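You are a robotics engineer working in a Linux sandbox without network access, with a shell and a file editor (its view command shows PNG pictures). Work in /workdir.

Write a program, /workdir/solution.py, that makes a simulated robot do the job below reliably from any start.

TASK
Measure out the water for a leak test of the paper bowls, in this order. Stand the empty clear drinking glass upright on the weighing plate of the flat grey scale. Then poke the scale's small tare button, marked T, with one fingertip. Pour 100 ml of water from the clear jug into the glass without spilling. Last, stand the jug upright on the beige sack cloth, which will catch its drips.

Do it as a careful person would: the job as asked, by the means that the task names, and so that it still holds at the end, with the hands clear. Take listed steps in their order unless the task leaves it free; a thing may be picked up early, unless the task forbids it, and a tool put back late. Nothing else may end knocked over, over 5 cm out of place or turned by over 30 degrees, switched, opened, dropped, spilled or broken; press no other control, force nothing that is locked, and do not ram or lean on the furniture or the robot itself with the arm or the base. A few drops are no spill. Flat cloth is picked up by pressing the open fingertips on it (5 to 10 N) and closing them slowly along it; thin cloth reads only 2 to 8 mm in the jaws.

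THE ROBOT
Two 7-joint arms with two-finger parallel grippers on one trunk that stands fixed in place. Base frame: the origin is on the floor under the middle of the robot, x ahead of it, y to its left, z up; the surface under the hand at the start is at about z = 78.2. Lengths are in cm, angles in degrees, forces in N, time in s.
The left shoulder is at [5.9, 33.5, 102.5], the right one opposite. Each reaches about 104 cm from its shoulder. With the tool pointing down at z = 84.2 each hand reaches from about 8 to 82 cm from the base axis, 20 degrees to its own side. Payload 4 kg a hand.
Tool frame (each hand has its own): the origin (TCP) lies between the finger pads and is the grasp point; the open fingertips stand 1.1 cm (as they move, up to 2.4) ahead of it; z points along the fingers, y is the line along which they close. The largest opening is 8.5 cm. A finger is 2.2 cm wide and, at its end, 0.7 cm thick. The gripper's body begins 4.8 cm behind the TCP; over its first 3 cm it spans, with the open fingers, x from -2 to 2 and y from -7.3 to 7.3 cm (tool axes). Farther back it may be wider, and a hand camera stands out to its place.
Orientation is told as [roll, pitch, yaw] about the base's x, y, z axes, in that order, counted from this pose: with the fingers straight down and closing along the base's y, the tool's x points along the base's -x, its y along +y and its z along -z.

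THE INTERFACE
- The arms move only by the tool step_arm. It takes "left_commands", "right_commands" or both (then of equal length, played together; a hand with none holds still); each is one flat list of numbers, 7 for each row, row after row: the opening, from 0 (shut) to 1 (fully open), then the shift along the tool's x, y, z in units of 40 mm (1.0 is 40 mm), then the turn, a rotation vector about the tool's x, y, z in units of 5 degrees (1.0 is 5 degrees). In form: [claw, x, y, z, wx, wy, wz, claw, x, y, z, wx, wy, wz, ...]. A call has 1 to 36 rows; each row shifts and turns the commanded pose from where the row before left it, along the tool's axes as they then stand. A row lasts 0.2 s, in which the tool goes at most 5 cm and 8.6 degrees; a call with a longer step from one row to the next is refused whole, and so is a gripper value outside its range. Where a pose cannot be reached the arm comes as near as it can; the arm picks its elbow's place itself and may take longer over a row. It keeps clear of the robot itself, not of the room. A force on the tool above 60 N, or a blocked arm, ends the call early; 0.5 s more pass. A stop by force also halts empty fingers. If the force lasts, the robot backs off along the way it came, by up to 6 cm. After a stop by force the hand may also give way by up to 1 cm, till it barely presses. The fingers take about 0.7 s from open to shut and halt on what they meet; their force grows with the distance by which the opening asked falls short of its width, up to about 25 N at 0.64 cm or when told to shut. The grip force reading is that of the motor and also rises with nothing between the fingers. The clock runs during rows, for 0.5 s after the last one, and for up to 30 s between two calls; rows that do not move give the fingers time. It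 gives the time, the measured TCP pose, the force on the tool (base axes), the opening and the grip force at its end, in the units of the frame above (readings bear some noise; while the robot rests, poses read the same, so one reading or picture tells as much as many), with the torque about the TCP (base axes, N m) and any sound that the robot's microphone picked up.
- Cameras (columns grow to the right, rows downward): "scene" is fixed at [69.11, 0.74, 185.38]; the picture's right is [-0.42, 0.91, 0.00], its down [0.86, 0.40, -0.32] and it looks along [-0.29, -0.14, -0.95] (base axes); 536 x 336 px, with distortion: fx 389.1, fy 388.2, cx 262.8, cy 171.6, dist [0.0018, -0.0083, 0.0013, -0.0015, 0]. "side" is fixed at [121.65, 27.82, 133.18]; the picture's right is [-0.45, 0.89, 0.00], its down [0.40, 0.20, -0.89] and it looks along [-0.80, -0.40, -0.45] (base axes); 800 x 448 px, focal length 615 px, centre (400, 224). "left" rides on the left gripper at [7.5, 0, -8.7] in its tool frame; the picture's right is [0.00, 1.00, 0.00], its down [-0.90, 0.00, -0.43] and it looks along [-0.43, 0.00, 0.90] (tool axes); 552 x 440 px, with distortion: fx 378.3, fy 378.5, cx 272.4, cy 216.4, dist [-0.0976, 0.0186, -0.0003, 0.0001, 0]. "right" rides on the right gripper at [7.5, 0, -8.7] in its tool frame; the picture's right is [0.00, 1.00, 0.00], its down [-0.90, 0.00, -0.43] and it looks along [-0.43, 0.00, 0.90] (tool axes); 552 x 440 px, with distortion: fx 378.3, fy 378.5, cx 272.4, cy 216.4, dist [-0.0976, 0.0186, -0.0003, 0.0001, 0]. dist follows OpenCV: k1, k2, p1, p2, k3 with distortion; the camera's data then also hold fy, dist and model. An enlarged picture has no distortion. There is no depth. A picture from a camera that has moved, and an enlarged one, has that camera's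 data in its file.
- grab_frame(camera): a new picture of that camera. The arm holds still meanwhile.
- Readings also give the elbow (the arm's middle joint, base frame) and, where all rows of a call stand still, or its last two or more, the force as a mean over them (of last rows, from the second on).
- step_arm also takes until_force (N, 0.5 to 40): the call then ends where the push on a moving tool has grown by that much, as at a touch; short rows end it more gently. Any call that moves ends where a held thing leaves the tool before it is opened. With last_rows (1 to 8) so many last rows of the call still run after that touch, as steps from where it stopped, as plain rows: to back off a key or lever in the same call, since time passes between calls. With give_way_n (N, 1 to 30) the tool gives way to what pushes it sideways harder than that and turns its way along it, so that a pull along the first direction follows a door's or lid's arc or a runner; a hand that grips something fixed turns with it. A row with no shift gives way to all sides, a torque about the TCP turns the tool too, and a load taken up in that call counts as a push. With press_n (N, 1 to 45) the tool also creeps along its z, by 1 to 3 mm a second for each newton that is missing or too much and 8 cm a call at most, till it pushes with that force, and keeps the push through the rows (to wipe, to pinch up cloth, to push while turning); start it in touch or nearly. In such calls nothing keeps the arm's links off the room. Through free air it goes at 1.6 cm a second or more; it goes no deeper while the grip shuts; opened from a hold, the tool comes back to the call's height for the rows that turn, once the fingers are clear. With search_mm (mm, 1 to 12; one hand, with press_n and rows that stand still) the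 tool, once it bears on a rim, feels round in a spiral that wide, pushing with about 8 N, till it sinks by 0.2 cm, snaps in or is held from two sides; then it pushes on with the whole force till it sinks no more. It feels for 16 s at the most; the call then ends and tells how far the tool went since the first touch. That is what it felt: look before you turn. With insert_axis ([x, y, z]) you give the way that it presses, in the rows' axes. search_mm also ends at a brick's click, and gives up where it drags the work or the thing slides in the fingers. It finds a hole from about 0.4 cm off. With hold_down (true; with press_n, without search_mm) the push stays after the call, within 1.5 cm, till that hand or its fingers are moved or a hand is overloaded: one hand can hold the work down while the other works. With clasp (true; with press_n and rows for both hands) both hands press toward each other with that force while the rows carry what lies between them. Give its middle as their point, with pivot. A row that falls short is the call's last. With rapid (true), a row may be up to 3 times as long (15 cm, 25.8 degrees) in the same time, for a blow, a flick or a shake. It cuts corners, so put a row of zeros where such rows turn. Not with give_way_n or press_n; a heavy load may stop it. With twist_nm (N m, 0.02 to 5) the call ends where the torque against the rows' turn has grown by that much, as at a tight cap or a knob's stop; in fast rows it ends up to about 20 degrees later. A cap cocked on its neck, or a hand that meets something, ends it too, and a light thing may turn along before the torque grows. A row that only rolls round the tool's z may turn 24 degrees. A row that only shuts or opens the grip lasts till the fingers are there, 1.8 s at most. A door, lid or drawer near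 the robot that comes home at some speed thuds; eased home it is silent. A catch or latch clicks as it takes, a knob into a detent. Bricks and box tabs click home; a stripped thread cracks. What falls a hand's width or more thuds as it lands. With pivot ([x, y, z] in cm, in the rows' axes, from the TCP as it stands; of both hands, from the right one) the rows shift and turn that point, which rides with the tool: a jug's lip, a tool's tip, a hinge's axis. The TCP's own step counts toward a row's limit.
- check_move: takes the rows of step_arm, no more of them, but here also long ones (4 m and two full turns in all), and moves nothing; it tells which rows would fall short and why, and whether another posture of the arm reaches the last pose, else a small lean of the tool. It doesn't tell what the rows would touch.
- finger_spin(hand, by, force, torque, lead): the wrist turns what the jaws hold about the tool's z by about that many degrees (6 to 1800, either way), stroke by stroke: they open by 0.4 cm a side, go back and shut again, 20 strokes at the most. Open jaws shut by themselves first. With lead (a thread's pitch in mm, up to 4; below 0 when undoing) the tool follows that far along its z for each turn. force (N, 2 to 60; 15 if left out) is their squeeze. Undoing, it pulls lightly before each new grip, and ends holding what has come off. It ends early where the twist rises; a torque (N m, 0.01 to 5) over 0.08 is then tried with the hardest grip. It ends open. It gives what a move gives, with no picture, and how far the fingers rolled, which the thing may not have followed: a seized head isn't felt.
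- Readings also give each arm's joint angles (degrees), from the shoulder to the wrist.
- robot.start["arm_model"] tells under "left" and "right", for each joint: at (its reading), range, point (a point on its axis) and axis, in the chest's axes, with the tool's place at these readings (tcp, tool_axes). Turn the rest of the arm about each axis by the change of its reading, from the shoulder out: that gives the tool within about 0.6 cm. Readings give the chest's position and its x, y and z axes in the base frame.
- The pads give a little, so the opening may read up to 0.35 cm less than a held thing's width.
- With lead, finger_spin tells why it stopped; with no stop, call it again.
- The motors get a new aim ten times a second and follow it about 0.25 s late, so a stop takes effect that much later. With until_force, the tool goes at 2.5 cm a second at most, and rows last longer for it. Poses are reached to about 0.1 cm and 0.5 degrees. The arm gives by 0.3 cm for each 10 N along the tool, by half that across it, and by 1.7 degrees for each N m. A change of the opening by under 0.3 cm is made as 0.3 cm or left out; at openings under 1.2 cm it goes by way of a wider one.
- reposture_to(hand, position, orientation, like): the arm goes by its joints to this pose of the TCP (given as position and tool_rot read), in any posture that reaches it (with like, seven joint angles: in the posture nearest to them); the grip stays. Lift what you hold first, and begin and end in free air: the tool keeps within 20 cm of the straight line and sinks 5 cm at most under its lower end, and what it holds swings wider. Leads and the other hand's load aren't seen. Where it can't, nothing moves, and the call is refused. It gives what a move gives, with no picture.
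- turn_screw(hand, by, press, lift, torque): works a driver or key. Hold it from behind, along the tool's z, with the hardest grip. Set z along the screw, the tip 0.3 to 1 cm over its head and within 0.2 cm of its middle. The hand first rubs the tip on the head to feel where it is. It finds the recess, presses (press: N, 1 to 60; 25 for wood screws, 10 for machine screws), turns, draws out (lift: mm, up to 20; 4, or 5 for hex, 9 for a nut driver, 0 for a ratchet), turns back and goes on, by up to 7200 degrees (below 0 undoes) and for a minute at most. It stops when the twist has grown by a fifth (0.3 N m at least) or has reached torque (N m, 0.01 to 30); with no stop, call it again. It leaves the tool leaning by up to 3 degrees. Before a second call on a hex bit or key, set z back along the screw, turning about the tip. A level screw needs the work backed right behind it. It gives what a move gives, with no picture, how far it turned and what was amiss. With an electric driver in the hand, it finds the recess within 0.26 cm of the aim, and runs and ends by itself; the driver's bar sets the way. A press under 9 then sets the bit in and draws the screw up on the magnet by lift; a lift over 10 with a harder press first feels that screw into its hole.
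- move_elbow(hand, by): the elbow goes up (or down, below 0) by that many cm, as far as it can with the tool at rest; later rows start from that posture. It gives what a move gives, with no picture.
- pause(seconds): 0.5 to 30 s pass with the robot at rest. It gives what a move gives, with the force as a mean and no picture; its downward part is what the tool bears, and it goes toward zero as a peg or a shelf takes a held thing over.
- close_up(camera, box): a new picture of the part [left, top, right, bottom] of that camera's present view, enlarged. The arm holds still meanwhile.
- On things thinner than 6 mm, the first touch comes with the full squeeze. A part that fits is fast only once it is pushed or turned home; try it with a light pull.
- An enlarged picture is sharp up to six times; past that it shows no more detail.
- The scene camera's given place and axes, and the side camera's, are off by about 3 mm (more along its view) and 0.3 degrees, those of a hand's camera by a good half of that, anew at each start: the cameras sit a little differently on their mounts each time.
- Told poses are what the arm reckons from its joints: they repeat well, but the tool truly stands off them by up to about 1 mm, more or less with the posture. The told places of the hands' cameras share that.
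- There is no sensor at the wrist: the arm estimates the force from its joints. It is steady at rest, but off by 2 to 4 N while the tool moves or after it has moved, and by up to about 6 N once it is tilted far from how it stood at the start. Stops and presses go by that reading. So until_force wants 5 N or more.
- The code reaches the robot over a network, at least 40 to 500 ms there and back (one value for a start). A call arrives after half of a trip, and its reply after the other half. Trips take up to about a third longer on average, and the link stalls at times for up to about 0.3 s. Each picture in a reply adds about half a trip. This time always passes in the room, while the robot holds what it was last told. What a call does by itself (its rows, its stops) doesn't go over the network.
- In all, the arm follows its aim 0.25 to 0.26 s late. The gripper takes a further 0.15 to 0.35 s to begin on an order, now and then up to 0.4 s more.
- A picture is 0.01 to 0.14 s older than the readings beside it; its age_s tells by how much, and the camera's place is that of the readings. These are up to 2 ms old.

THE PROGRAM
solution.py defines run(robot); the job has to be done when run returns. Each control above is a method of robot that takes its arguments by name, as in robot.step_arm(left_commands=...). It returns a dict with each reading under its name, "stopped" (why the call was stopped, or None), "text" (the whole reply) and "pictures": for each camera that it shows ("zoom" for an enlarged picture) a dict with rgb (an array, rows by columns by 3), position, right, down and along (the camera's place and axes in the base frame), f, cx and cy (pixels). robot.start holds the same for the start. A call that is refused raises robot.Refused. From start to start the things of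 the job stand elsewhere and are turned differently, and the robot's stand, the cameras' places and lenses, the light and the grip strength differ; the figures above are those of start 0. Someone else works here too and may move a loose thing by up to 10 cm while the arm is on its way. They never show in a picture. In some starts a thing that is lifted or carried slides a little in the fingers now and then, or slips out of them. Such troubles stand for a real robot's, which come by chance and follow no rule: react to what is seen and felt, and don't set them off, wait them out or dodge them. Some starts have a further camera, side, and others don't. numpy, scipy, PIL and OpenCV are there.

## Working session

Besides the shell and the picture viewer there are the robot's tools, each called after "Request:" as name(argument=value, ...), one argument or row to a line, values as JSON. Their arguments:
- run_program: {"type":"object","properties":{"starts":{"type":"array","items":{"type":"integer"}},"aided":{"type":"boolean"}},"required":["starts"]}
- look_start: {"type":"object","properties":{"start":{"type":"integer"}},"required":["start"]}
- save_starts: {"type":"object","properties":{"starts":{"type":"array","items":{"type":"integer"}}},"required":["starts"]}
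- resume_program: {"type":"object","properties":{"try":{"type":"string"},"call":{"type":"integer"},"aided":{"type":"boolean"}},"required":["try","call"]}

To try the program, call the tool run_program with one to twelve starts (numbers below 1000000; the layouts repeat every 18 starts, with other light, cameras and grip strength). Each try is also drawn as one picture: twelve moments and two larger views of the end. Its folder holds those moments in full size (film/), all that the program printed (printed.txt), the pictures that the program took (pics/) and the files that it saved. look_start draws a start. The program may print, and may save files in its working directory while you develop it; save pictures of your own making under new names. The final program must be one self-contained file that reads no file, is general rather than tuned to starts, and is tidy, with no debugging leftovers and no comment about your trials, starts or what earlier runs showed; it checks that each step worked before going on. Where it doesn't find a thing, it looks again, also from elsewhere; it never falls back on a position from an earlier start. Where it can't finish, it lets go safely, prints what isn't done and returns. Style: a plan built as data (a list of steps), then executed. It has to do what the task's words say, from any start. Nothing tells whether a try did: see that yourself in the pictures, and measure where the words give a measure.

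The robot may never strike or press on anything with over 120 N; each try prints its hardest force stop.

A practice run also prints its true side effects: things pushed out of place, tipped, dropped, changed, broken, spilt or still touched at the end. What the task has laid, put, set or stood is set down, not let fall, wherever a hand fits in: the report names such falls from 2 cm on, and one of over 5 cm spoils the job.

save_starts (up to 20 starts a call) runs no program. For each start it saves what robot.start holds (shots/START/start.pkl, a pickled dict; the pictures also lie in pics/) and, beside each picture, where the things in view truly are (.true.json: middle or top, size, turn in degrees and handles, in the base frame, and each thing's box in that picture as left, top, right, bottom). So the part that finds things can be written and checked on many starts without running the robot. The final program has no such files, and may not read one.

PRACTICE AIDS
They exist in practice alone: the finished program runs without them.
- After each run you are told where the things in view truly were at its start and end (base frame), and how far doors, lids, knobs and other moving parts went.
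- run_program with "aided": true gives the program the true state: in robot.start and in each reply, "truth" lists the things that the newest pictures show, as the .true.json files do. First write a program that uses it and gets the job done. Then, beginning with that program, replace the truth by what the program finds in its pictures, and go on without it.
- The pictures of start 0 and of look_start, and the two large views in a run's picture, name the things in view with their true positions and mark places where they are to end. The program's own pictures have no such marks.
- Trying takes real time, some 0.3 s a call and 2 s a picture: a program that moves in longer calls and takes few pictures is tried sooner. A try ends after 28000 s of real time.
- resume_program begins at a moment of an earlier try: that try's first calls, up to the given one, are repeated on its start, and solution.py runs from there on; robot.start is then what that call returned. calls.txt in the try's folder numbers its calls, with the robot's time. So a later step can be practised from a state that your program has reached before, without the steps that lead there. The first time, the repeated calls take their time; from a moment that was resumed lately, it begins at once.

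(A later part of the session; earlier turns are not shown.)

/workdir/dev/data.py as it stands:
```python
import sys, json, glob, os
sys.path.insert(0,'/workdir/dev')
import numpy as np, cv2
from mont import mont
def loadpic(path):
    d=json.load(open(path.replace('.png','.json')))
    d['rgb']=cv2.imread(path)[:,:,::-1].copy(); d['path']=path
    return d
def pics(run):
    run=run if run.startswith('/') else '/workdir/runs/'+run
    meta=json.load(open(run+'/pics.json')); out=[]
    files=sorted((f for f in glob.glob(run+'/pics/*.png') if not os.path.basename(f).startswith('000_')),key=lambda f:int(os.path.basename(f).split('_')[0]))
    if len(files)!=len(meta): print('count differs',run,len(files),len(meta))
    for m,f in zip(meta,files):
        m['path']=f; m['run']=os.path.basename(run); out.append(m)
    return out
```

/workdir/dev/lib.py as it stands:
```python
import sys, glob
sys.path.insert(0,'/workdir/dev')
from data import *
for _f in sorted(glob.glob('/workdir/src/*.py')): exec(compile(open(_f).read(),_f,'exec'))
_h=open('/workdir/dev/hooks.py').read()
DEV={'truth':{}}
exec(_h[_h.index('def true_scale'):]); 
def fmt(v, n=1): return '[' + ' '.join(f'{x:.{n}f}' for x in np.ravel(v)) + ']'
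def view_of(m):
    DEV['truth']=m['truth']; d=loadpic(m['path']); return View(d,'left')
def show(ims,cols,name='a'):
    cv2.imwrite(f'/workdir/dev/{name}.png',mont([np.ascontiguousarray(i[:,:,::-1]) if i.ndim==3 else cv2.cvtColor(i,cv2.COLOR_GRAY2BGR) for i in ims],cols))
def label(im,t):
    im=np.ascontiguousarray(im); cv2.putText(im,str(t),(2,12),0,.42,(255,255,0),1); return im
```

View /workdir/runs/020_start0/film.png

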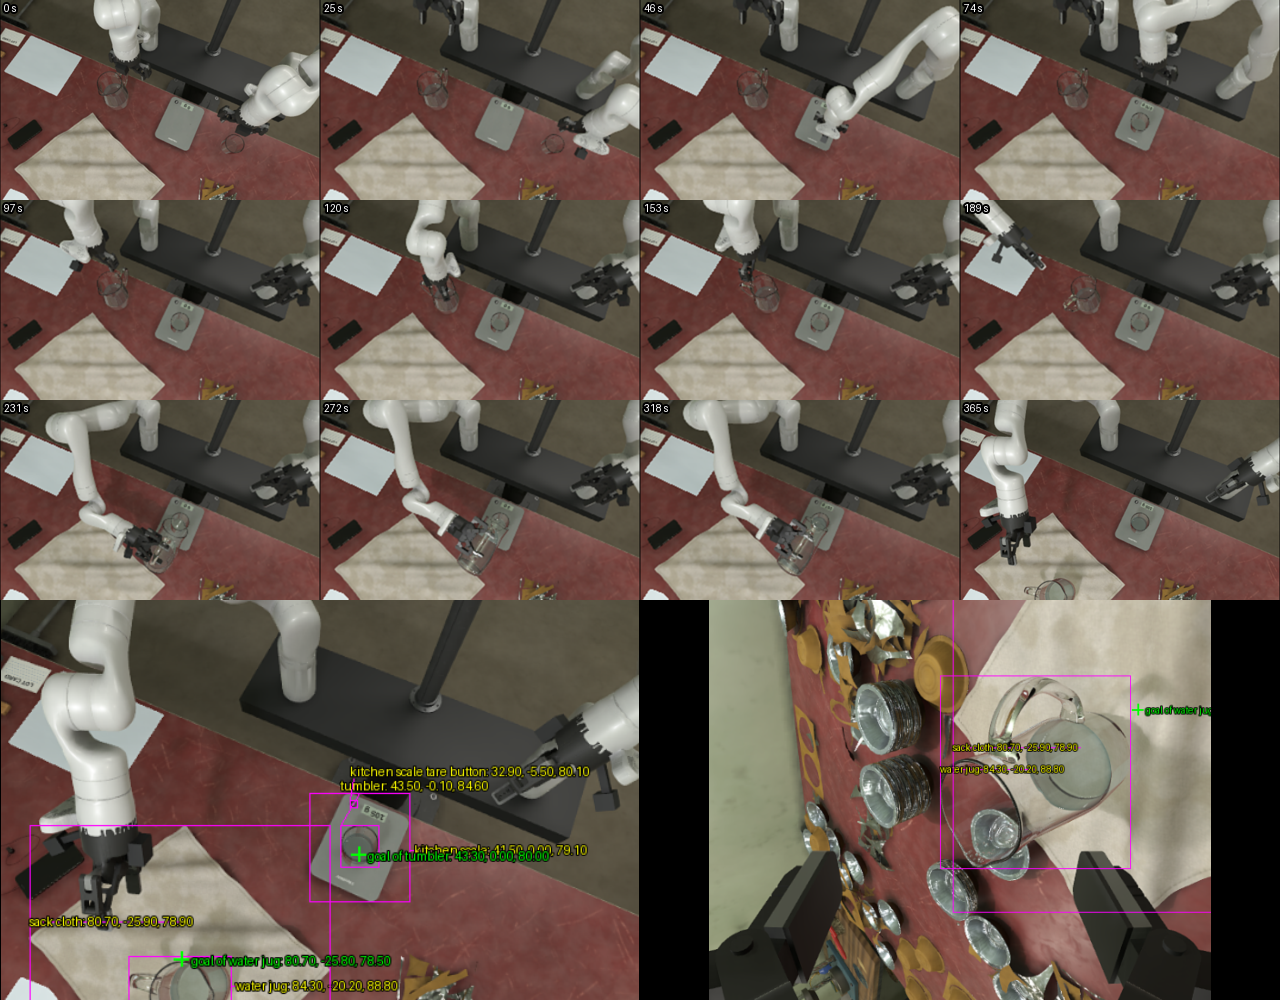

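```bash
cd /workdir/runs/020_start0 && grep -v "read_display\|close_up left .*weigh\|grab_frame\|check_move" log.txt | grep -v "step_arm carry_out>pour>fill\|>pour>fill r" | cut -c1-215 | sed -n 20,200p
```

```text
21 step_arm search>aim>rise l t55.8 [43.5 0.0 113.0] [0 0 -180] F [-0.3 -0.6 -2.5] w 8.51 g 0.2 q [42 26 2 57 -1 97 -41]  
22 reposture_to aim>begin>swing l t58.8 [35.5 -0.0 108.9] [0 26 -180] F [-0.5 1.1 -3.7] w 8.51 g 0.0 q [64 8 0 95 25 67 -72]  
   EYE find_scale [0.21 0.10 0.00][0.0 0.0 -0.5] score=0.81 contrast=0.57
24 step_arm search>aim>rise l t60.4 [35.5 -0.0 113.0] [0 25 -180] F [-0.1 0.5 -4.5] w 8.51 g 0.0 q [64 8 0 88 24 74 -68]  
25 step_arm aim>begin>swing l t61.8 [33.5 -0.1 108.9] [0 26 -180] F [-0.3 0.0 -2.7] w 8.51 g 0.1 q [65 8 -1 96 26 68 -75]  
   EYE find_glass [0.06 0.18 0.00] strength=0.38 g78.2=0.81 g80.0=1.00
27 reposture_to tare>begin>swing l t73.8 [33.1 -1.1 112.3] [12 -0 -0] F [1.8 -0.5 -1.7] w 8.51 g 0.0 q [59 24 5 62 5 103 127]  
29 step_arm _run_code>tare>go l t76.0 [33.0 -1.1 92.3] [12 0 -0] F [-0.2 0.8 -2.3] w 8.51 g 0.0 q [59 31 4 90 5 70 123]  
31 step_arm _run_code>tare>go l t77.7 [32.9 -1.4 83.2] [12 -0 -1] F [-0.4 -1.1 -1.9] w 8.51 g 0.2 q [60 39 5 96 5 56 122]  
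32 step_arm _run_module_as_main>_run_code>tare l t80.7 [32.9 -1.4 81.9] [11 -0 -0] F [-0.4 -1.9 3.5] w 8.61 g 0.7 q [59 39 4 97 5 53 121]  
33 step_arm _run_code>tare>go l t82.4 [32.9 -1.2 94.0] [12 0 -0] F [0.4 -0.9 -1.4] w 8.51 g 0.0 q [59 30 4 88 5 73 123]  
34 step_arm watch_scale>aim>rise l t84.5 [32.9 -1.2 113.0] [12 0 -0] F [0.5 -0.8 -0.9] w 8.51 g 0.1 q [60 25 6 61 5 105 127]  
35 reposture_to aim>begin>swing l t90.7 [31.7 20.3 115.5] [46 24 -157] F [-1.4 0.9 -2.8] w 8.51 g 0.0 q [-29 -30 -1 127 -52 74 28]  
38 step_arm aim>begin>swing l t92.7 [31.8 20.4 115.5] [46 24 -157] F [-1.9 1.8 -3.6] w 8.51 g 0.1 q [-29 -30 -1 127 -52 73 27]  
40 step_arm aim>begin>swing r t94.2 [35.0 -28.0 127.9] [0 25 -180] F [-0.2 1.6 -0.6] w 8.51 g 0.0 q [16 -17 -1 82 7 90 -15]  
   EYE find_jug [0.32 -0.01 -0.00][0.0 0.0 -1.1] true [43.2 -32.1 78.2] ypr [174.1 0.0 -0.0] strength=0.34 seen=0.95
42 step_arm turn_jug>begin>swing r t96.8 [42.9 -32.0 115.8] [-0 0 173] F [-0.3 -2.1 1.4] w 8.51 g 0.2 q [10 7 11 78 -2 94 -7]  
44 step_arm _run_code>turn_jug>grip r t99.2 [43.0 -32.1 115.8] [-0 0 173] F [-1.6 -1.1 0.6] w 1.68 g 0.2 q [10 7 11 78 -2 95 -7]  
45 step_arm _run_code>turn_jug>go r t100.3 [42.8 -32.0 111.8] [0 0 173] F [-0.3 -0.1 1.2] w 1.68 g 0.1 q [10 7 10 86 -1 87 -7]  
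   EYE find_jug [0.32 0.05 0.00][0.0 0.0 -1.1] true [43.2 -32.1 78.2] ypr [174.1 0.0 -0.0] strength=0.36 seen=0.93
47 step_arm _run_code>turn_jug>go r t102.2 [42.9 -32.1 101.7] [-0 -0 173] F [-0.4 0.2 0.7] w 1.68 g 0.0 q [9 10 10 100 -2 70 -6]  
48 step_arm _run_code>turn_jug>go r t104.6 [42.9 -32.1 97.8] [0 0 173] F [-0.5 -0.5 1.5] w 1.68 g 0.1 q [9 12 10 106 -2 62 -6]  
49 step_arm _run_code>turn_jug>grip r t110.7 [42.9 -32.1 97.9] [0 0 173] F [-0.3 0.4 1.9] w 6.21 g 0.0 q [9 12 10 106 -2 62 -6]  
50 step_arm _run_code>turn_jug>go r t112.5 [43.0 -32.2 98.9] [0 -0 173] F [-0.3 -1.1 -14.7] w 6.24 g 0.0 q [9 12 10 104 -2 64 -6]  
   !! MOVED water jug [41.0, -32.0, 89.7] -> [43.2, -29.2, 88.7] -88.0 0
51 step_arm _run_code>turn_jug>go r t120.4 [43.4 -26.1 100.1] [0 -0 -44] F [1.1 -0.4 4.0] w 8.64 g 1.4 q [-3 13 -16 101 4 66 121]  
52 step_arm _run_code>turn_jug>go r t122.0 [43.5 -26.1 100.1] [1 -0 -25] F [2.1 -1.2 5.0] w 8.64 g 2.0 q [-5 13 -19 101 4 66 140]  
53 step_arm _run_code>turn_jug>go r t122.9 [43.5 -26.0 100.0] [1 -0 -25] F [3.9 1.1 17.6] w 8.64 g 0.7 q [-6 13 -19 101 4 66 140]  
54 step_arm _run_code>turn_jug>go r t123.9 [43.5 -25.9 100.0] [1 -1 -25] F [5.2 2.4 26.9] w 8.61 g 0.0 q [-5 13 -19 101 4 65 140]  
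55 step_arm _run_code>turn_jug>leave_mouth r t125.9 [43.8 -25.4 99.7] [3 -1 -25] F [0.4 -1.6 1.6] w 8.56 g 0.4 q [-5 13 -18 102 2 63 142] stopped in row 6 (right hand): the force on the tool changed by as much as wa
   !! MOVED water jug [43.2, -29.2, 88.7] -> [42.4, -30.6, 88.9] -82.0 5
56 step_arm turn_jug>leave_mouth>grip r t128.3 [43.9 -25.3 99.8] [3 -1 -25] F [1.0 2.3 2.8] w 1.73 g 2.1 q [-5 13 -18 102 2 63 142]  
   !! MOVED water jug [42.4, -30.6, 88.9] -> [43.0, -29.1, 88.7] -80.0 0
57 step_arm _run_code>turn_jug>leave_mouth r t130.4 [43.8 -25.4 109.7] [3 -1 -25] F [-0.6 -0.4 -0.3] w 1.68 g 0.0 q [-5 9 -18 88 1 81 143]  
58 step_arm turn_jug>leave_mouth>rise r t131.4 [43.8 -25.4 113.0] [3 -1 -25] F [0.3 -0.4 -0.9] w 1.68 g 0.0 q [-5 9 -18 82 1 87 143]  
59 step_arm turn_jug>leave_mouth>grip r t133.8 [43.8 -25.4 113.0] [3 -1 -25] F [-0.4 1.1 -0.6] w 8.48 g 0.2 q [-5 9 -18 82 1 87 143]  
60 reposture_to aim>begin>swing r t143.2 [34.5 -25.9 123.9] [0 26 180] F [0.0 0.4 -1.3] w 8.48 g 0.0 q [24 -18 -1 91 10 84 -23]  
   EYE find_jug [0.09 -0.12 -0.00][-0.0 -0.0 -0.3] true [42.6 -26.9 78.2] ypr [-80.4 0.0 0.0] strength=0.37 seen=1.00
   TROUBLE the handle is still out of reach
62 step_arm _run_code>leave_mouth>grip r t145.3 [34.5 -25.9 123.9] [0 26 180] F [0.1 0.3 -1.3] w 8.48 g 0.1 q [24 -18 -1 91 10 84 -23]  
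63 step_arm aim>begin>swing l t146.4 [31.8 20.4 115.5] [46 24 -157] F [-0.4 1.6 -3.0] w 8.51 g 0.0 q [-29 -30 -1 127 -52 73 27]  
65 step_arm aim>begin>swing r t148.0 [33.5 -27.0 123.9] [0 26 180] F [1.6 1.9 0.1] w 8.48 g 0.0 q [24 -20 0 92 10 85 -22]  
   EYE find_jug [0.09 -0.13 -0.00][-0.0 -0.0 -0.2] true [42.6 -26.9 78.2] ypr [-80.4 0.0 0.0] strength=0.37 seen=1.00
67 reposture_to turn_jug>begin>swing r t153.2 [42.6 -27.0 115.7] [0 0 99] F [0.2 -2.0 1.7] w 8.48 g 0.1 q [13 8 5 78 -1 95 -89]  
69 step_arm _run_code>turn_jug>grip r t155.6 [42.5 -27.0 115.8] [-0 0 99] F [0.2 -1.9 1.8] w 1.73 g 0.1 q [13 8 5 78 -1 95 -89]  
70 step_arm _run_code>turn_jug>go r t156.8 [42.4 -27.1 111.8] [0 0 99] F [1.1 0.4 0.7] w 1.73 g 0.0 q [13 7 5 85 -1 88 -89]  
   EYE find_jug [0.02 -0.01 -0.00][-0.0 -0.0 0.7] true [42.6 -26.9 78.2] ypr [-80.4 0.0 0.0] strength=0.36 seen=0.98
72 step_arm _run_code>turn_jug>go r t158.8 [42.6 -27.0 101.8] [0 0 100] F [-1.2 0.3 1.6] w 1.73 g 0.0 q [13 11 4 100 -1 70 -88]  
73 step_arm _run_code>turn_jug>go r t161.1 [42.7 -27.0 97.8] [0 0 100] F [-0.3 1.1 2.0] w 1.73 g 0.0 q [13 13 4 105 -1 62 -88]  
74 step_arm _run_code>turn_jug>grip r t167.3 [42.7 -26.9 97.8] [-0 0 100] F [0.8 1.9 -1.9] w 6.37 g 0.1 q [13 13 4 105 -1 62 -88]  
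75 step_arm _run_code>turn_jug>go r t169.2 [42.6 -27.0 98.8] [-0 -0 99] F [-0.4 -0.2 -14.9] w 6.37 g 0.1 q [13 12 5 104 -1 64 -88]  
76 step_arm _run_code>turn_jug>go r t172.8 [43.3 -26.1 99.3] [1 -0 155] F [-0.1 0.4 -13.1] w 6.37 g 0.0 q [8 13 -4 102 1 66 -37]  
77 step_arm _run_code>turn_jug>leave_mouth r t174.9 [43.3 -26.1 97.9] [0 -0 155] F [-2.7 -0.6 -0.7] w 6.37 g 0.1 q [7 14 -4 103 1 63 -36]  
78 step_arm turn_jug>leave_mouth>grip r t177.5 [43.3 -26.1 97.8] [0 -0 155] F [0.9 0.2 2.2] w 1.73 g 0.1 q [7 14 -4 103 1 63 -36]  
79 step_arm _run_code>turn_jug>leave_mouth r t179.6 [43.3 -26.1 107.9] [0 -0 155] F [0.9 0.1 0.6] w 1.73 g 0.0 q [7 10 -4 90 1 81 -36]  
80 step_arm turn_jug>leave_mouth>rise r t180.8 [43.3 -26.1 113.0] [0 -0 155] F [0.3 0.3 -0.2] w 1.73 g 0.1 q [8 9 -4 81 1 90 -36]  
81 step_arm turn_jug>leave_mouth>grip r t182.9 [43.3 -26.1 113.0] [0 -0 155] F [0.2 0.0 0.1] w 8.51 g 0.1 q [8 9 -4 81 1 90 -36]  
82 step_arm aim>begin>swing r t185.2 [34.2 -26.1 123.9] [0 26 180] F [1.9 0.8 -0.8] w 8.51 g 0.0 q [10 -19 -8 91 5 83 -17]  
   EYE find_jug [0.04 0.00 -0.00][-0.0 -0.0 0.4] true [43.1 -26.3 78.2] ypr [-25.0 0.0 -0.0] strength=0.37 seen=1.00
84 reposture_to take_jug>begin>swing r t189.1 [46.5 -39.9 113.2] [-45 0 163] F [1.4 -0.8 2.2] w 8.51 g 0.0 q [-40 19 -1 85 -41 96 26]  
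86 step_arm _run_code>take_jug>grip r t191.7 [46.5 -39.9 113.2] [-45 0 163] F [1.1 -0.3 2.3] w 1.31 g 0.1 q [-40 19 -1 85 -41 96 26]  
87 reposture_to aim>begin>swing l t195.7 [32.9 -7.2 117.8] [33 54 160] F [-0.4 1.9 -3.4] w 8.51 g 0.2 q [29 -11 -19 120 -48 15 28]  
88 step_arm _run_code>take_jug>go r t198.3 [47.5 -35.9 92.7] [-90 0 163] F [2.4 -1.7 2.1] w 1.31 g 0.0 q [-51 62 -9 101 -59 92 71]  
90 close_up left _run_code>take_jug>see_jug
   EYE follow_jug [0.73 -0.53 -0.32][-1.2 -0.9 -0.4] lip [0.36 -0.21 -0.42] guess [0.04 0.00 -0.00][-0.0 -0.0 0.4] truehold [0.35 -1.93 -8.12][0.2 -0.4 -0.1] true [43.1 -26.3 78.2] ypr [-25.0 0.0 -0.0] strength=0.31
91 step_arm _run_code>take_jug>go r t203.7 [49.8 -27.6 91.3] [-90 0 163] F [1.7 -2.2 3.7] w 1.31 g 0.0 q [-44 63 -13 108 -67 83 77]  
92 step_arm _run_code>take_jug>grip r t209.8 [49.8 -27.6 91.1] [-90 1 164] F [2.3 -3.0 -7.2] w 7.07 g 0.0 q [-44 63 -13 108 -66 82 77]  
93 step_arm _run_code>take_jug>go r t212.0 [50.0 -27.8 95.0] [-90 1 163] F [0.9 -2.2 -13.1] w 7.07 g 0.1 q [-45 58 -14 109 -67 84 74]  
95 close_up left take_jug>measure_hold>see_jug
   EYE follow_jug [0.45 -1.10 -0.12][-3.0 -0.1 -1.3] lip [0.46 -0.03 -0.15] guess [-0.31 0.28 0.14][-0.8 1.3 -2.7] truehold [0.04 0.02 0.12][-0.6 2.7 1.4] true [43.9 -26.5 82.1] ypr [-21.9 -2.0 0.9] strength=0.32 se
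96 reposture_to aim>begin>swing l t217.5 [31.8 20.3 115.5] [46 24 -157] F [0.0 1.0 -3.1] w 8.51 g 0.0 q [-30 -30 -1 127 -52 74 28]  
   EYE find_glass [0.01 0.37 0.00] strength=0.27 g78.2=0.58 g80.0=0.68
100 step_arm pour>carry_jug>go r t224.3 [68.2 -2.4 94.5] [-93 -1 177] F [1.4 -2.2 -11.9] w 7.07 g 0.0 q [-11 73 -24 68 -76 75 47]  
101 step_arm pour>tip_jug>go r t227.6 [64.8 -1.8 98.9] [-89 26 177] F [1.9 -3.0 -11.7] w 7.07 g 0.1 q [-13 64 -25 78 -76 72 74]  
103 close_up left pour>measure_hold>see_jug
   EYE follow_jug [1.02 -1.00 -0.56][-1.9 -1.8 0.9] lip [0.60 -0.48 -0.57] guess [0.51 -0.98 -0.20][-2.9 -0.6 -1.8] truehold [0.00 0.03 0.17][-0.6 3.2 0.8] true [64.5 -2.6 84.6] ypr [-7.9 -26.8 2.0] strength=0.34 se
104 step_arm pour>tip_jug>go r t230.6 [60.3 -1.2 99.0] [-88 39 175] F [2.7 -2.2 -12.2] w 7.07 g 0.2 q [-16 59 -28 93 -82 65 97]  
106 close_up left pour>measure_hold>see_jug
   EYE follow_jug [0.44 -0.71 -0.41][-1.9 -1.0 0.6] lip [0.38 -0.16 -0.36] guess [0.90 -1.08 -0.57][-2.1 -1.8 0.8] truehold [-0.10 0.06 0.15][-0.8 3.4 0.9] true [63.2 -2.4 85.2] ypr [-11.2 -39.7 2.5] strength=0.32 s
107 step_arm aim>begin>swing l t232.7 [31.7 20.4 115.4] [46 24 -156] F [-0.5 0.5 -3.5] w 8.51 g 0.3 q [-30 -30 -1 128 -52 74 27]  
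   EYE find_glass [0.03 0.37 0.00] strength=0.24 g78.2=0.54 g80.0=0.65
   FILL t 232.70 tilt 42.00 g 0 [-0.22 -0.26 0.23]
   FILL t 235.50 tilt 43.50 g 0 [-0.39 -0.14 0.24]
   FILL t 237.50 tilt 45.00 g 0 [-0.24 -0.24 0.28]
   FILL t 239.40 tilt 46.50 g 0 [-0.12 -0.23 0.45]
   FILL t 241.30 tilt 48.00 g 0 [-0.26 -0.15 0.47]
119 close_up left fill>measure_hold>see_jug
   EYE follow_jug [0.19 -0.25 -0.14][-0.8 -0.1 0.5] lip [0.21 -0.03 0.01] guess [0.37 -0.48 -0.32][-1.1 -0.4 0.6] truehold [-0.04 0.00 0.20][0.0 3.4 1.4] true [64.4 -3.0 85.8] ypr [-10.9 -47.3 2.1] strength=0.32 see
   FILL t 244.40 tilt 49.50 g 0 [-0.39 -0.13 0.56]
   FILL t 246.30 tilt 51.00 g 0 [-0.23 -0.12 0.29]
   FILL t 248.30 tilt 52.50 g 0 [-0.08 -0.05 0.36]
   FILL t 250.20 tilt 54.00 g 0 [0.00 -0.09 0.39]
   FILL t 252.20 tilt 55.50 g 0 [-0.06 -0.11 0.21]
131 close_up left fill>measure_hold>see_jug
   EYE follow_jug [-0.08 0.24 -0.05][1.4 0.6 2.0] lip [-0.02 -0.52 0.13] guess [0.16 -0.02 -0.13][0.9 -0.1 1.8] truehold [-0.10 -0.05 0.20][1.8 2.0 1.2] true [65.3 -3.7 87.3] ypr [-13.1 -54.8 1.7] strength=0.32 seen
   FILL t 255.20 tilt 57.00 g 0 [-0.11 0.01 0.17]
   FILL t 257.10 tilt 58.50 g 0 [-0.06 0.03 0.09]
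   FILL t 259.10 tilt 60.00 g 0 [0.08 0.07 0.37]
   FILL t 261.00 tilt 61.50 g 0 [0.06 0.10 0.38]
   FILL t 263.00 tilt 63.00 g 0 [-0.02 0.10 0.35]
143 close_up left fill>measure_hold>see_jug
   EYE follow_jug [-0.18 -0.38 -0.02][-3.0 0.8 -0.3] lip [0.11 0.73 0.15] guess [-0.06 -0.52 -0.05][-3.2 0.5 -0.4] truehold [-0.05 0.06 0.18][-2.9 4.5 1.6] true [66.1 -3.3 89.1] ypr [-8.8 -62.7 2.5] strength=0.31 se
   FILL t 266.00 tilt 64.50 g 0 [-0.06 0.24 0.19]
   FILL t 268.00 tilt 66.00 g 0 [-0.12 0.17 0.25]
   FILL t 269.90 tilt 67.50 g 0 [0.00 0.25 0.38]
   FILL t 271.90 tilt 69.00 g 4 [-0.03 0.25 0.45]
   FILL t 273.60 tilt 69.00 g 11 [-0.03 0.24 0.43]
   FILL t 275.40 tilt 69.00 g 13 [-0.03 0.24 0.42]
   FILL t 277.10 tilt 69.00 g 16 [-0.03 0.24 0.44]
   FILL t 278.90 tilt 69.00 g 18 [-0.02 0.25 0.43]
   FILL t 280.70 tilt 69.00 g 19 [-0.04 0.24 0.43]
   FILL t 282.60 tilt 70.50 g 29 [0.06 0.24 0.45]
   FILL t 284.40 tilt 70.50 g 40 [0.06 0.23 0.42]
   FILL t 286.10 tilt 70.50 g 47 [0.06 0.23 0.44]
   FILL t 287.90 tilt 70.50 g 53 [0.06 0.24 0.44]
   FILL t 289.60 tilt 70.50 g 55 [0.07 0.24 0.44]
   FILL t 291.40 tilt 70.50 g 57 [0.07 0.23 0.46]
   FILL t 293.10 tilt 70.50 g 60 [0.05 0.23 0.44]
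   FILL t 294.90 tilt 70.50 g 61 [0.04 0.23 0.45]
   FILL t 296.80 tilt 71.44 g 68 [-0.06 0.21 0.30]
   FILL t 298.60 tilt 71.44 g 75 [-0.05 0.20 0.31]
   FILL t 300.30 tilt 71.44 g 80 [-0.05 0.21 0.30]
   FILL t 302.10 tilt 71.44 g 82 [-0.04 0.21 0.31]
   FILL t 303.80 tilt 71.44 g 84 [-0.06 0.21 0.29]
   FILL t 305.60 tilt 71.44 g 86 [-0.04 0.20 0.29]
   FILL t 307.30 tilt 71.44 g 88 [-0.06 0.21 0.29]
   FILL t 309.10 tilt 71.44 g 89 [-0.07 0.22 0.29]
   FILL t 310.80 tilt 71.70 g 91 [-0.15 0.21 0.33]
   FILL t 312.60 tilt 71.70 g 92 [-0.15 0.21 0.33]
   FILL t 314.30 tilt 71.90 g 96 [-0.12 0.20 0.18]
   FILL t 316.10 tilt 71.90 g 102 [-0.14 0.20 0.15]
202 step_arm fill>tip_jug>go r t318.2 [57.9 -1.4 100.9] [-82 63 179] F [1.1 -3.0 -8.7] w 7.12 g 0.0 q [-18 54 -30 100 -84 62 124]  
   POURED 105
204 step_arm pour>tip_jug>go r t324.8 [68.5 -3.4 95.0] [-90 1 174] F [1.3 -2.4 -10.2] w 7.12 g 0.0 q [-13 70 -23 73 -78 72 50]  
205 step_arm pour>carry_jug>go r t328.4 [62.5 -23.1 95.2] [-90 -0 159] F [0.9 -0.7 -11.6] w 7.12 g 0.0 q [-35 62 -19 96 -79 77 64]  
206 reposture_to aim>begin>swing l t332.8 [64.3 -1.5 128.6] [7 46 141] F [-1.2 2.3 -4.4] w 8.51 g 0.0 q [26 23 7 52 -25 64 24]  
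   EYE find_cloth [84.0 -18.0 78.2][80.7, -25.9, 79.0] depth=20.17
208 reposture_to aim>begin>swing l t336.5 [72.9 -0.8 118.9] [42 28 -158] F [-2.4 2.0 -2.3] w 8.51 g 0.1 q [27 30 12 59 -29 47 -19]  
209 step_arm stand_jug>carry_jug>go r t340.7 [86.5 -24.0 94.1] [-89 0 109] F [1.3 2.0 -13.8] w 7.15 g 0.0 q [-15 64 -23 91 -155 57 98]  
210 step_arm stand_jug>carry_jug>go r t341.6 [86.8 -24.1 95.2] [-90 -0 109] F [0.7 2.4 -14.3] w 7.15 g 0.2 q [-15 64 -23 91 -154 57 97]  
212 close_up left stand_jug>measure_hold>see_jug
   EYE follow_jug [-0.28 -0.58 0.35][-1.1 0.1 -0.9] lip [-0.12 0.21 0.35] guess [-0.15 0.43 -0.01][0.5 0.8 -0.2] truehold [-0.03 -0.03 0.23][0.6 4.3 1.2] true [83.8 -18.3 82.5] ypr [-74.9 -0.7 -0.4] strength=0.33 se
   EYE covered_by_cloth True 
214 step_arm _run_code>stand_jug>put_jug_down r t347.1 [86.5 -24.3 91.0] [-91 -2 109] F [3.2 -1.1 -1.0] w 7.15 g 0.0 q [-15 70 -22 89 -152 62 97]  
215 step_arm stand_jug>put_jug_down>grip r t349.7 [86.4 -24.2 90.6] [-91 -2 109] F [2.6 0.4 0.0] w 1.31 g 0.0 q [-15 70 -22 89 -152 62 97]  
216 step_arm _run_code>stand_jug>put_jug_down r t353.2 [78.4 -26.9 91.8] [-91 -2 109] F [2.3 0.6 -1.1] w 1.31 g 0.1 q [-21 66 -22 106 -150 73 101]  
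217 step_arm _run_code>stand_jug>put_jug_down r t356.1 [74.2 -29.3 112.2] [-46 -2 109] F [1.4 2.6 0.5] w 1.31 g 0.1 q [-41 39 -69 79 -138 -40 80]  
218 step_arm stand_jug>put_jug_down>rise r t357.1 [74.3 -29.2 113.1] [-47 -2 109] F [2.3 0.1 -2.1] w 1.31 g 0.1 q [-41 39 -69 78 -139 -41 80]  
219 step_arm stand_jug>put_jug_down>grip r t360.0 [74.3 -29.2 113.1] [-46 -2 109] F [2.0 0.9 -1.2] w 8.48 g 0.1 q [-41 39 -70 77 -139 -41 81]  
221 close_up left _run_code>stand_jug>see_jug
   EYE follow_jug [0.55 0.19 -0.19][0.4 -0.9 -0.2] lip [0.13 -0.20 -0.29] guess [0.01 -0.59 -0.11][0.0 -0.2 -0.9] truehold [-0.18 -22.23 -13.18][-43.4 3.2 3.9] true [83.7 -18.0 78.3] ypr [-75.0 0.2 -0.0] strength=0.
   EYE covered_by_cloth True 
223 reposture_to aim>begin>swing l t364.9 [32.6 18.9 117.0] [33 -2 -125] F [-0.9 0.0 -2.3] w 8.51 g 0.1 q [6 -24 -4 110 -18 66 -62]  
```

```bash
cd /workdir/runs/020_start2 && grep -v "read_display\|close_up left\|grab_frame\|check_move" log.txt | grep -v "step_arm carry_out>pour>fill\|>pour>fill r" | cut -c1-200 | awk '/find_jug/{f=1} f' | grep -v "g 0 \[" | head -75; cat ../018_start6/printed.txt | head -40; tail -5 calls.txt; ls pics | tail -3; cat pics/$(ls pics | grep zoom.json | tail -1)
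```

```text
   EYE find_jug [0.15 0.05 -0.00][-0.0 0.0 32.3] true [38.3 -29.9 78.2] ypr [-4.1 -0.0 0.0] strength=0.29 seen=0.72
39 reposture_to turn_jug>begin>swing r t96.1 [38.5 -29.9 115.8] [0 0 -152] F [-0.3 -0.6 0.7] w 8.51 g 0.0 q [8 2 2 84 0 94 23]  
41 step_arm _run_code>turn_jug>grip r t98.9 [38.5 -29.9 115.8] [0 0 -152] F [-0.5 -1.7 -0.5] w 1.73 g 0.0 q [8 2 2 84 0 94 23]  
42 step_arm _run_code>turn_jug>go r t100.2 [38.5 -29.9 111.8] [0 0 -152] F [-0.7 -1.1 -1.2] w 1.73 g 0.1 q [7 2 2 92 0 87 23]  
   EYE find_jug [-0.04 -0.49 0.00][-0.0 -0.0 -74.1] true [38.3 -29.9 78.2] ypr [-4.1 -0.0 0.0] strength=0.30 seen=0.88
44 step_arm _run_code>turn_jug>go r t102.4 [38.2 -30.4 101.7] [0 -0 -152] F [-0.3 -0.2 -0.9] w 1.73 g 0.1 q [6 4 2 108 -0 68 24]  
45 step_arm _run_code>turn_jug>go r t104.9 [38.2 -30.4 97.8] [0 -0 -152] F [-0.5 -0.9 0.3] w 1.73 g 0.0 q [6 7 2 112 -0 61 24]  
46 step_arm _run_code>turn_jug>grip r t108.0 [38.2 -30.4 98.0] [0 0 -152] F [-1.4 -0.1 1.2] w 8.44 g 0.2 q [6 6 2 113 -0 61 24]  
   TROUBLE the fingers do not bear on the jug's mouth
47 step_arm _run_module_as_main>_run_code>leave_mouth r t109.4 [38.2 -30.4 98.0] [0 0 -152] F [-4.7 1.5 14.6] w 8.47 g 0.1 q [7 6 2 113 0 60 24]  
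48 step_arm _run_code>leave_mouth>grip r t112.5 [38.2 -30.4 97.3] [-0 0 -152] F [-0.9 -2.3 -1.6] w 1.73 g 0.0 q [6 7 2 113 -1 60 25]  
49 step_arm _run_module_as_main>_run_code>leave_mouth r t114.8 [38.2 -30.4 107.3] [-0 0 -152] F [0.2 -1.5 -1.2] w 1.73 g 0.0 q [6 2 2 100 -0 79 24]  
50 step_arm _run_code>leave_mouth>rise r t116.1 [38.1 -30.4 113.0] [-0 0 -152] F [-0.2 -1.0 -0.6] w 1.73 g 0.1 q [6 1 2 90 -0 89 24]  
51 step_arm _run_code>leave_mouth>grip r t118.5 [38.2 -30.4 113.0] [-0 0 -152] F [0.1 -0.9 -0.3] w 8.51 g 0.2 q [6 1 2 90 -0 89 24]  
52 step_arm aim>begin>swing l t119.9 [36.6 25.4 115.4] [47 24 -156] F [-0.2 1.0 1.8] w 8.51 g 0.0 q [-35 -19 0 123 -53 74 37]  
54 reposture_to aim>begin>swing r t123.7 [29.2 -30.4 123.9] [0 25 -180] F [-0.5 -1.8 -0.4] w 8.51 g 0.1 q [14 -27 -0 95 6 87 -13]  
   EYE find_jug [0.27 -0.17 -0.00][0.0 -0.0 -1.5] true [38.3 -30.0 78.2] ypr [-5.0 0.0 -0.0] strength=0.35 seen=0.92
56 step_arm turn_jug>begin>swing r t126.6 [38.5 -30.3 115.9] [-0 -0 174] F [-0.3 -1.0 0.2] w 8.51 g 0.2 q [11 2 7 84 -0 94 -10]  
58 step_arm _run_code>turn_jug>grip r t129.4 [38.5 -30.2 115.8] [-0 0 173] F [-0.5 -1.2 -0.2] w 1.67 g 0.0 q [11 1 7 84 -0 94 -11]  
59 step_arm _run_code>turn_jug>go r t130.7 [38.6 -30.2 111.8] [-0 -0 174] F [-0.9 -0.5 -0.3] w 1.67 g 0.1 q [11 2 7 92 -0 87 -10]  
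   EYE find_jug [0.20 -0.25 -0.00][-0.0 -0.0 2.7] true [38.3 -30.0 78.2] ypr [-5.0 0.0 -0.0] strength=0.28 seen=0.78
61 step_arm _run_code>turn_jug>go r t133.0 [38.4 -30.2 101.8] [0 0 173] F [-0.1 -1.6 0.5] w 1.67 g 0.1 q [11 4 6 107 -0 68 -11]  
62 step_arm _run_code>turn_jug>go r t135.5 [38.5 -30.3 97.8] [-0 -0 173] F [-0.1 -0.1 -0.2] w 1.67 g 0.2 q [10 7 6 112 -1 61 -10]  
63 step_arm _run_code>turn_jug>grip r t141.8 [38.6 -30.2 97.8] [0 0 174] F [0.2 1.3 -0.4] w 6.29 g 0.1 q [10 7 6 112 -1 61 -10]  
64 step_arm _run_code>turn_jug>go r t143.7 [38.5 -30.3 98.8] [-0 -0 173] F [0.2 -1.3 -15.4] w 6.29 g 0.1 q [10 6 6 111 -1 63 -10]  
65 step_arm _run_code>turn_jug>go r t148.2 [46.0 -21.2 99.4] [-0 0 155] F [-0.7 -0.8 -13.8] w 6.29 g 0.0 q [21 17 6 96 -2 66 -39]  
66 step_arm _run_code>turn_jug>leave_mouth r t150.4 [46.1 -21.2 97.9] [-0 0 155] F [1.8 1.0 -3.3] w 6.33 g 0.2 q [21 18 6 97 -2 64 -39]  
67 step_arm turn_jug>leave_mouth>grip r t152.5 [46.0 -21.2 97.8] [-0 0 155] F [0.7 -0.4 -0.7] w 1.67 g 0.2 q [21 18 6 98 -2 64 -39]  
68 step_arm _run_code>turn_jug>leave_mouth r t154.8 [45.9 -21.2 107.9] [-0 0 155] F [-0.3 -1.7 -0.8] w 1.67 g 0.1 q [21 14 6 84 -2 82 -40]  
69 step_arm turn_jug>leave_mouth>rise r t156.1 [45.9 -21.2 113.0] [-0 0 155] F [2.0 -0.6 0.3] w 1.67 g 0.1 q [21 14 6 75 -1 91 -40]  
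70 step_arm turn_jug>leave_mouth>grip r t158.3 [45.8 -21.2 112.9] [-0 0 155] F [0.2 -0.5 0.6] w 8.51 g 0.1 q [21 14 6 75 -1 91 -40]  
71 step_arm aim>begin>swing r t160.7 [37.0 -21.1 123.9] [-0 26 -180] F [-0.6 -2.0 -0.2] w 8.51 g 0.0 q [29 -13 -3 87 13 83 -31]  
   EYE find_jug [0.25 -0.14 -0.00][0.0 -0.0 1.3] true [46.1 -21.1 78.2] ypr [-22.9 -0.0 -0.0] strength=0.36 seen=0.98
73 reposture_to take_jug>begin>swing r t165.6 [50.3 -34.8 113.2] [-45 -0 167] F [1.2 -0.5 1.2] w 8.51 g 0.0 q [-29 20 2 82 -43 93 21]  
75 step_arm _run_code>take_jug>grip r t168.5 [50.3 -34.7 113.2] [-45 -0 167] F [1.7 -0.2 0.1] w 1.23 g 0.1 q [-30 21 2 82 -43 93 21]  
76 reposture_to aim>begin>swing l t172.8 [36.1 -2.2 117.8] [33 54 160] F [1.3 1.5 1.5] w 8.51 g 0.0 q [32 -13 -4 122 -59 23 46]  
77 step_arm _run_code>take_jug>go r t175.5 [51.3 -30.7 92.7] [-90 0 166] F [3.0 -1.3 3.7] w 1.23 g 0.1 q [-43 62 -10 100 -64 90 70]  
   EYE follow_jug [0.87 -0.33 -0.05][-0.9 -0.9 0.1] lip [0.51 -0.21 -0.15] guess [0.25 -0.14 -0.00][0.0 -0.0 1.3] truehold [0.82 -1.87 -8.21][-0.1 -1.2 -0.1] true [46.1 -21.1 78.2] ypr [-22.9 -0.0 -0.
80 step_arm _run_code>take_jug>go r t181.5 [53.0 -22.1 91.3] [-90 0 166] F [2.3 -2.0 2.9] w 1.23 g 0.1 q [-36 64 -15 105 -72 81 75]  
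81 step_arm _run_code>take_jug>grip r t187.8 [53.0 -22.2 91.2] [-90 1 166] F [2.3 0.1 -7.0] w 7.05 g 0.1 q [-36 64 -15 104 -71 81 75]  
82 step_arm _run_code>take_jug>go r t190.0 [53.2 -22.3 95.0] [-90 1 166] F [3.8 -2.4 -12.0] w 7.05 g 0.1 q [-36 59 -16 106 -72 82 72]  
   EYE follow_jug [0.83 -1.07 0.08][-2.9 -0.7 -1.2] lip [0.59 -0.07 -0.01] guess [-0.11 0.23 0.21][-0.5 0.8 -2.6] truehold [0.11 -0.11 0.02][-0.4 2.6 0.8] true [46.8 -21.2 82.0] ypr [-18.9 -1.6 0.7] s
85 reposture_to aim>begin>swing l t195.8 [36.6 25.3 115.5] [47 24 -157] F [1.0 0.9 2.3] w 8.51 g 0.0 q [-35 -19 0 123 -53 74 37]  
   EYE find_glass [0.34 0.38 0.00] strength=0.27 g78.2=0.57 g80.0=0.69
89 step_arm pour>carry_jug>go r t202.8 [72.4 -1.8 94.4] [-92 -1 166] F [3.3 -1.4 -11.5] w 7.05 g 0.0 q [-10 72 -23 71 -87 68 52]  
90 step_arm pour>tip_jug>go r t206.4 [69.3 -0.8 98.4] [-89 26 167] F [3.8 -0.3 -11.3] w 7.09 g 0.0 q [-10 63 -22 80 -88 66 79]  
   EYE follow_jug [1.78 -1.55 -0.53][-3.9 -2.7 0.1] lip [1.02 -0.45 -0.47] guess [0.77 -1.08 -0.10][-3.0 -0.8 -1.7] truehold [0.04 0.07 -0.00][-0.5 3.1 0.8] true [68.8 -1.3 84.2] ypr [-18.2 -26.6 2.3]
93 step_arm pour>tip_jug>go r t209.9 [64.9 0.9 98.7] [-89 38 166] F [3.3 -1.0 -10.9] w 7.09 g 0.2 q [-10 60 -25 91 -94 63 101]  
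   EYE follow_jug [0.95 -0.59 -0.40][-1.8 -1.4 1.5] lip [0.63 -0.31 -0.19] guess [1.74 -1.48 -0.44][-3.7 -2.6 0.3] truehold [0.02 -0.02 0.05][-0.4 2.9 0.8] true [67.5 -0.3 84.7] ypr [-20.1 -39.2 3.8] 
96 step_arm aim>begin>swing l t212.4 [36.6 25.3 115.5] [47 24 -157] F [0.9 1.4 1.8] w 8.51 g 0.1 q [-35 -19 0 123 -53 74 37]  
   EYE find_glass [0.35 0.38 0.00] strength=0.25 g78.2=0.56 g80.0=0.64
   EYE follow_jug [0.61 -0.32 -0.39][-1.6 -0.7 0.8] lip [0.61 -0.02 -0.06] guess [0.93 -0.57 -0.43][-1.9 -1.3 1.2] truehold [0.04 0.02 0.07][-0.5 3.2 1.0] true [68.4 -1.5 85.5] ypr [-21.8 -46.4 3.1] s
   EYE follow_jug [0.31 0.10 -0.43][0.4 -0.1 0.6] lip [0.43 -0.29 -0.06] guess [0.66 -0.02 -0.48][0.0 -1.0 1.2] truehold [0.00 0.05 0.04][1.1 2.8 0.5] true [69.1 -2.3 87.0] ypr [-22.0 -53.9 1.7] stren
   EYE follow_jug [-0.07 -0.37 -0.28][-2.9 1.1 -0.7] lip [0.54 0.65 0.23] guess [0.15 -0.51 -0.33][-3.1 0.5 -0.6] truehold [0.03 0.11 0.09][-2.3 4.0 1.5] true [70.1 -2.2 89.1] ypr [-19.6 -62.8 2.6] st
   FILL t 259.00 tilt 69.00 g 2 [-0.17 0.60 0.56]
   FILL t 261.00 tilt 69.00 g 5 [-0.19 0.61 0.56]
   FILL t 263.10 tilt 69.00 g 8 [-0.18 0.61 0.55]
   FILL t 265.10 tilt 69.00 g 10 [-0.17 0.60 0.56]
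   FILL t 267.20 tilt 69.00 g 12 [-0.19 0.61 0.56]
   FILL t 269.30 tilt 69.00 g 13 [-0.18 0.61 0.58]
   FILL t 271.50 tilt 70.50 g 25 [-0.25 0.61 0.58]
   FILL t 273.60 tilt 70.50 g 39 [-0.24 0.61 0.57]
   FILL t 275.60 tilt 70.50 g 48 [-0.25 0.61 0.58]
   FILL t 277.70 tilt 70.50 g 55 [-0.25 0.60 0.58]
   FILL t 279.80 tilt 70.50 g 60 [-0.25 0.60 0.57]
   FILL t 281.80 tilt 70.50 g 63 [-0.26 0.60 0.56]
   FILL t 283.90 tilt 70.50 g 65 [-0.25 0.60 0.57]
   FILL t 285.90 tilt 70.50 g 67 [-0.26 0.60 0.57]
   FILL t 288.00 tilt 70.50 g 68 [-0.26 0.60 0.57]
   FILL t 290.10 tilt 71.27 g 71 [-0.34 0.67 0.63]
   FILL t 292.10 tilt 71.27 g 77 [-0.34 0.67 0.63]
   FILL t 294.20 tilt 71.27 g 79 [-0.34 0.67 0.64]
   FILL t 296.30 tilt 71.27 g 81 [-0.35 0.67 0.63]
   FILL t 298.30 tilt 71.27 g 82 [-0.35 0.67 0.63]
   FILL t 300.40 tilt 71.70 g 87 [-0.38 0.69 0.50]
inner None [0.0 0.0 19.6] [37.9 -28.5 78.2] ypr [-46.5 0.0 -0.1]
  shut z 78.2 rot [-0 -0 -0] tcp [-0.0 -0.1 19.6] w 6.4 g 0.0 Fz 0.9
  up z 79.2 rot [0 -0 0] tcp [-0.0 -0.0 19.7] w 6.4 g 0.1 Fz -14.4
  1 z 79.7 rot [0 0 0] tcp [-0.1 -0.1 19.6] w 6.44 g 0.3 Fz -14.3
  2 z 79.8 rot [-1 0 0] tcp [-0.2 -0.1 19.6] w 6.4 g 0.0 Fz -14.4
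  0 z 79.6 rot [-1 -1 0] tcp [0.0 -0.1 19.7] w 6.4 g 0.0 Fz -13.5
  2 z 79.7 rot [0 -0 0] tcp [-0.2 0.1 19.7] w 6.4 g 0.0 Fz -14.9
  down z 78.3 rot [0 -0 1] tcp [-0.1 0.1 19.6] w 6.4 g 0.0 Fz -12.6
  open z 78.2 rot [0 0 1] tcp [-0.1 0.0 20.1] w 1.67 g 0.1 Fz -0.1
[44.2 -30.5 78.2] ypr [13.8 -0.0 0.0]
inner2 None [0.0 0.0 18.0] [44.2 -30.5 78.2] ypr [13.8 -0.0 0.0]
  shut z 78.2 rot [-0 0 0] tcp [0.1 -0.0 18.9] w 6.16 g 0.0 Fz 18.7
  up z 78.2 rot [-0 -1 -0] tcp [0.1 0.0 19.0] w 6.16 g 0.0 Fz -13.2
  1 z 79.9 rot [1 -0 -0] tcp [0.0 0.1 18.9] w 6.16 g 0.1 Fz -13.2
  2 z 79.7 rot [0 -1 0] tcp [0.1 0.1 18.9] w 6.16 g 0.0 Fz -13.9
  0 z 79.8 rot [1 -1 0] tcp [-0.0 0.1 18.9] w 6.16 g 0.0 Fz -13.2
  2 z 79.7 rot [-1 -1 0] tcp [0.0 -0.0 19.0] w 6.16 g 0.1 Fz -14.1
  down z 78.3 rot [-0 -1 0] tcp [-0.0 0.0 19.0] w 6.16 g 0.1 Fz -11.9
  open z 78.3 rot [-0 -1 0] tcp [-0.0 0.0 19.3] w 1.73 g 0.1 Fz 0.1
[50.5 -32.3 78.3] ypr [73.9 -0.7 -0.4]
rim None [0.3 -4.9 17.2] [50.5 -32.3 78.3] ypr [73.9 -0.7 -0.4]
  shut z 78.3 rot [0 -0 0] tcp [0.2 -4.6 17.2] w 0.65 g 25.3 Fz -0.2
  up z 79.5 rot [-4 -0 -0] tcp [0.2 -4.7 17.2] w 0.72 g 26.3 Fz -15.4
  1 z 79.4 rot [-4 -1 -1] tcp [0.4 -4.7 17.3] w 0.72 g 26.2 Fz -15.2
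  2 z 79.4 rot [-4 -1 -0] tcp [0.3 -4.7 17.3] w 0.72 g 25.7 Fz -13.9
  0 z 79.5 rot [-4 -1 -0] tcp [0.3 -4.7 17.3] w 0.72 g 25.8 Fz -13.5
  2 z 79.4 rot [-5 -0 -0] tcp [0.3 -4.7 17.2] w 0.72 g 25.9 Fz -13.4
  down z 78.4 rot [0 1 0] tcp [0.2 -4.4 17.3] w 0.65 g 25.9 Fz -7.3
  open z 78.3 rot [0 -0 -1] tcp [0.3 -4.5 17.4] w 3.84 g 0.0 Fz 0.6
[56.8 -34.2 78.3] ypr [128.2 0.3 -0.0]
203 349.9 s grab_frame
204 350.4 s close_up
205 351.2 s grab_frame
206 354.8 s reposture_to
207 355.1 s grab_frame
237_left.png
239_left.json
239_left.png
{"position": [74.01, 8.09, 128.16], "right": [0.0016, -0.8065, 0.5913], "down": [-0.9852, -0.1029, -0.1376], "along": [0.1718, -0.5822, -0.7947], "f": 870.2, "cx": 266.4, "cy": 267.2, "age_s": 0.044}
```

```bash
cd /workdir/dev && cat > t.py <<'E'
from lib import *
P=pics('018_start6'); Q=[m for m in pics('020_start2') if 'jug' in m['who'] and m['name']=='grab_frame' and 'right' in m['path']]
show([label(view_of(m).rgb.copy(),i) for i,m in enumerate([P[2],P[4],P[8]]+Q[:3])],3)
E
python3 t.py
```

```text
(no output)
```

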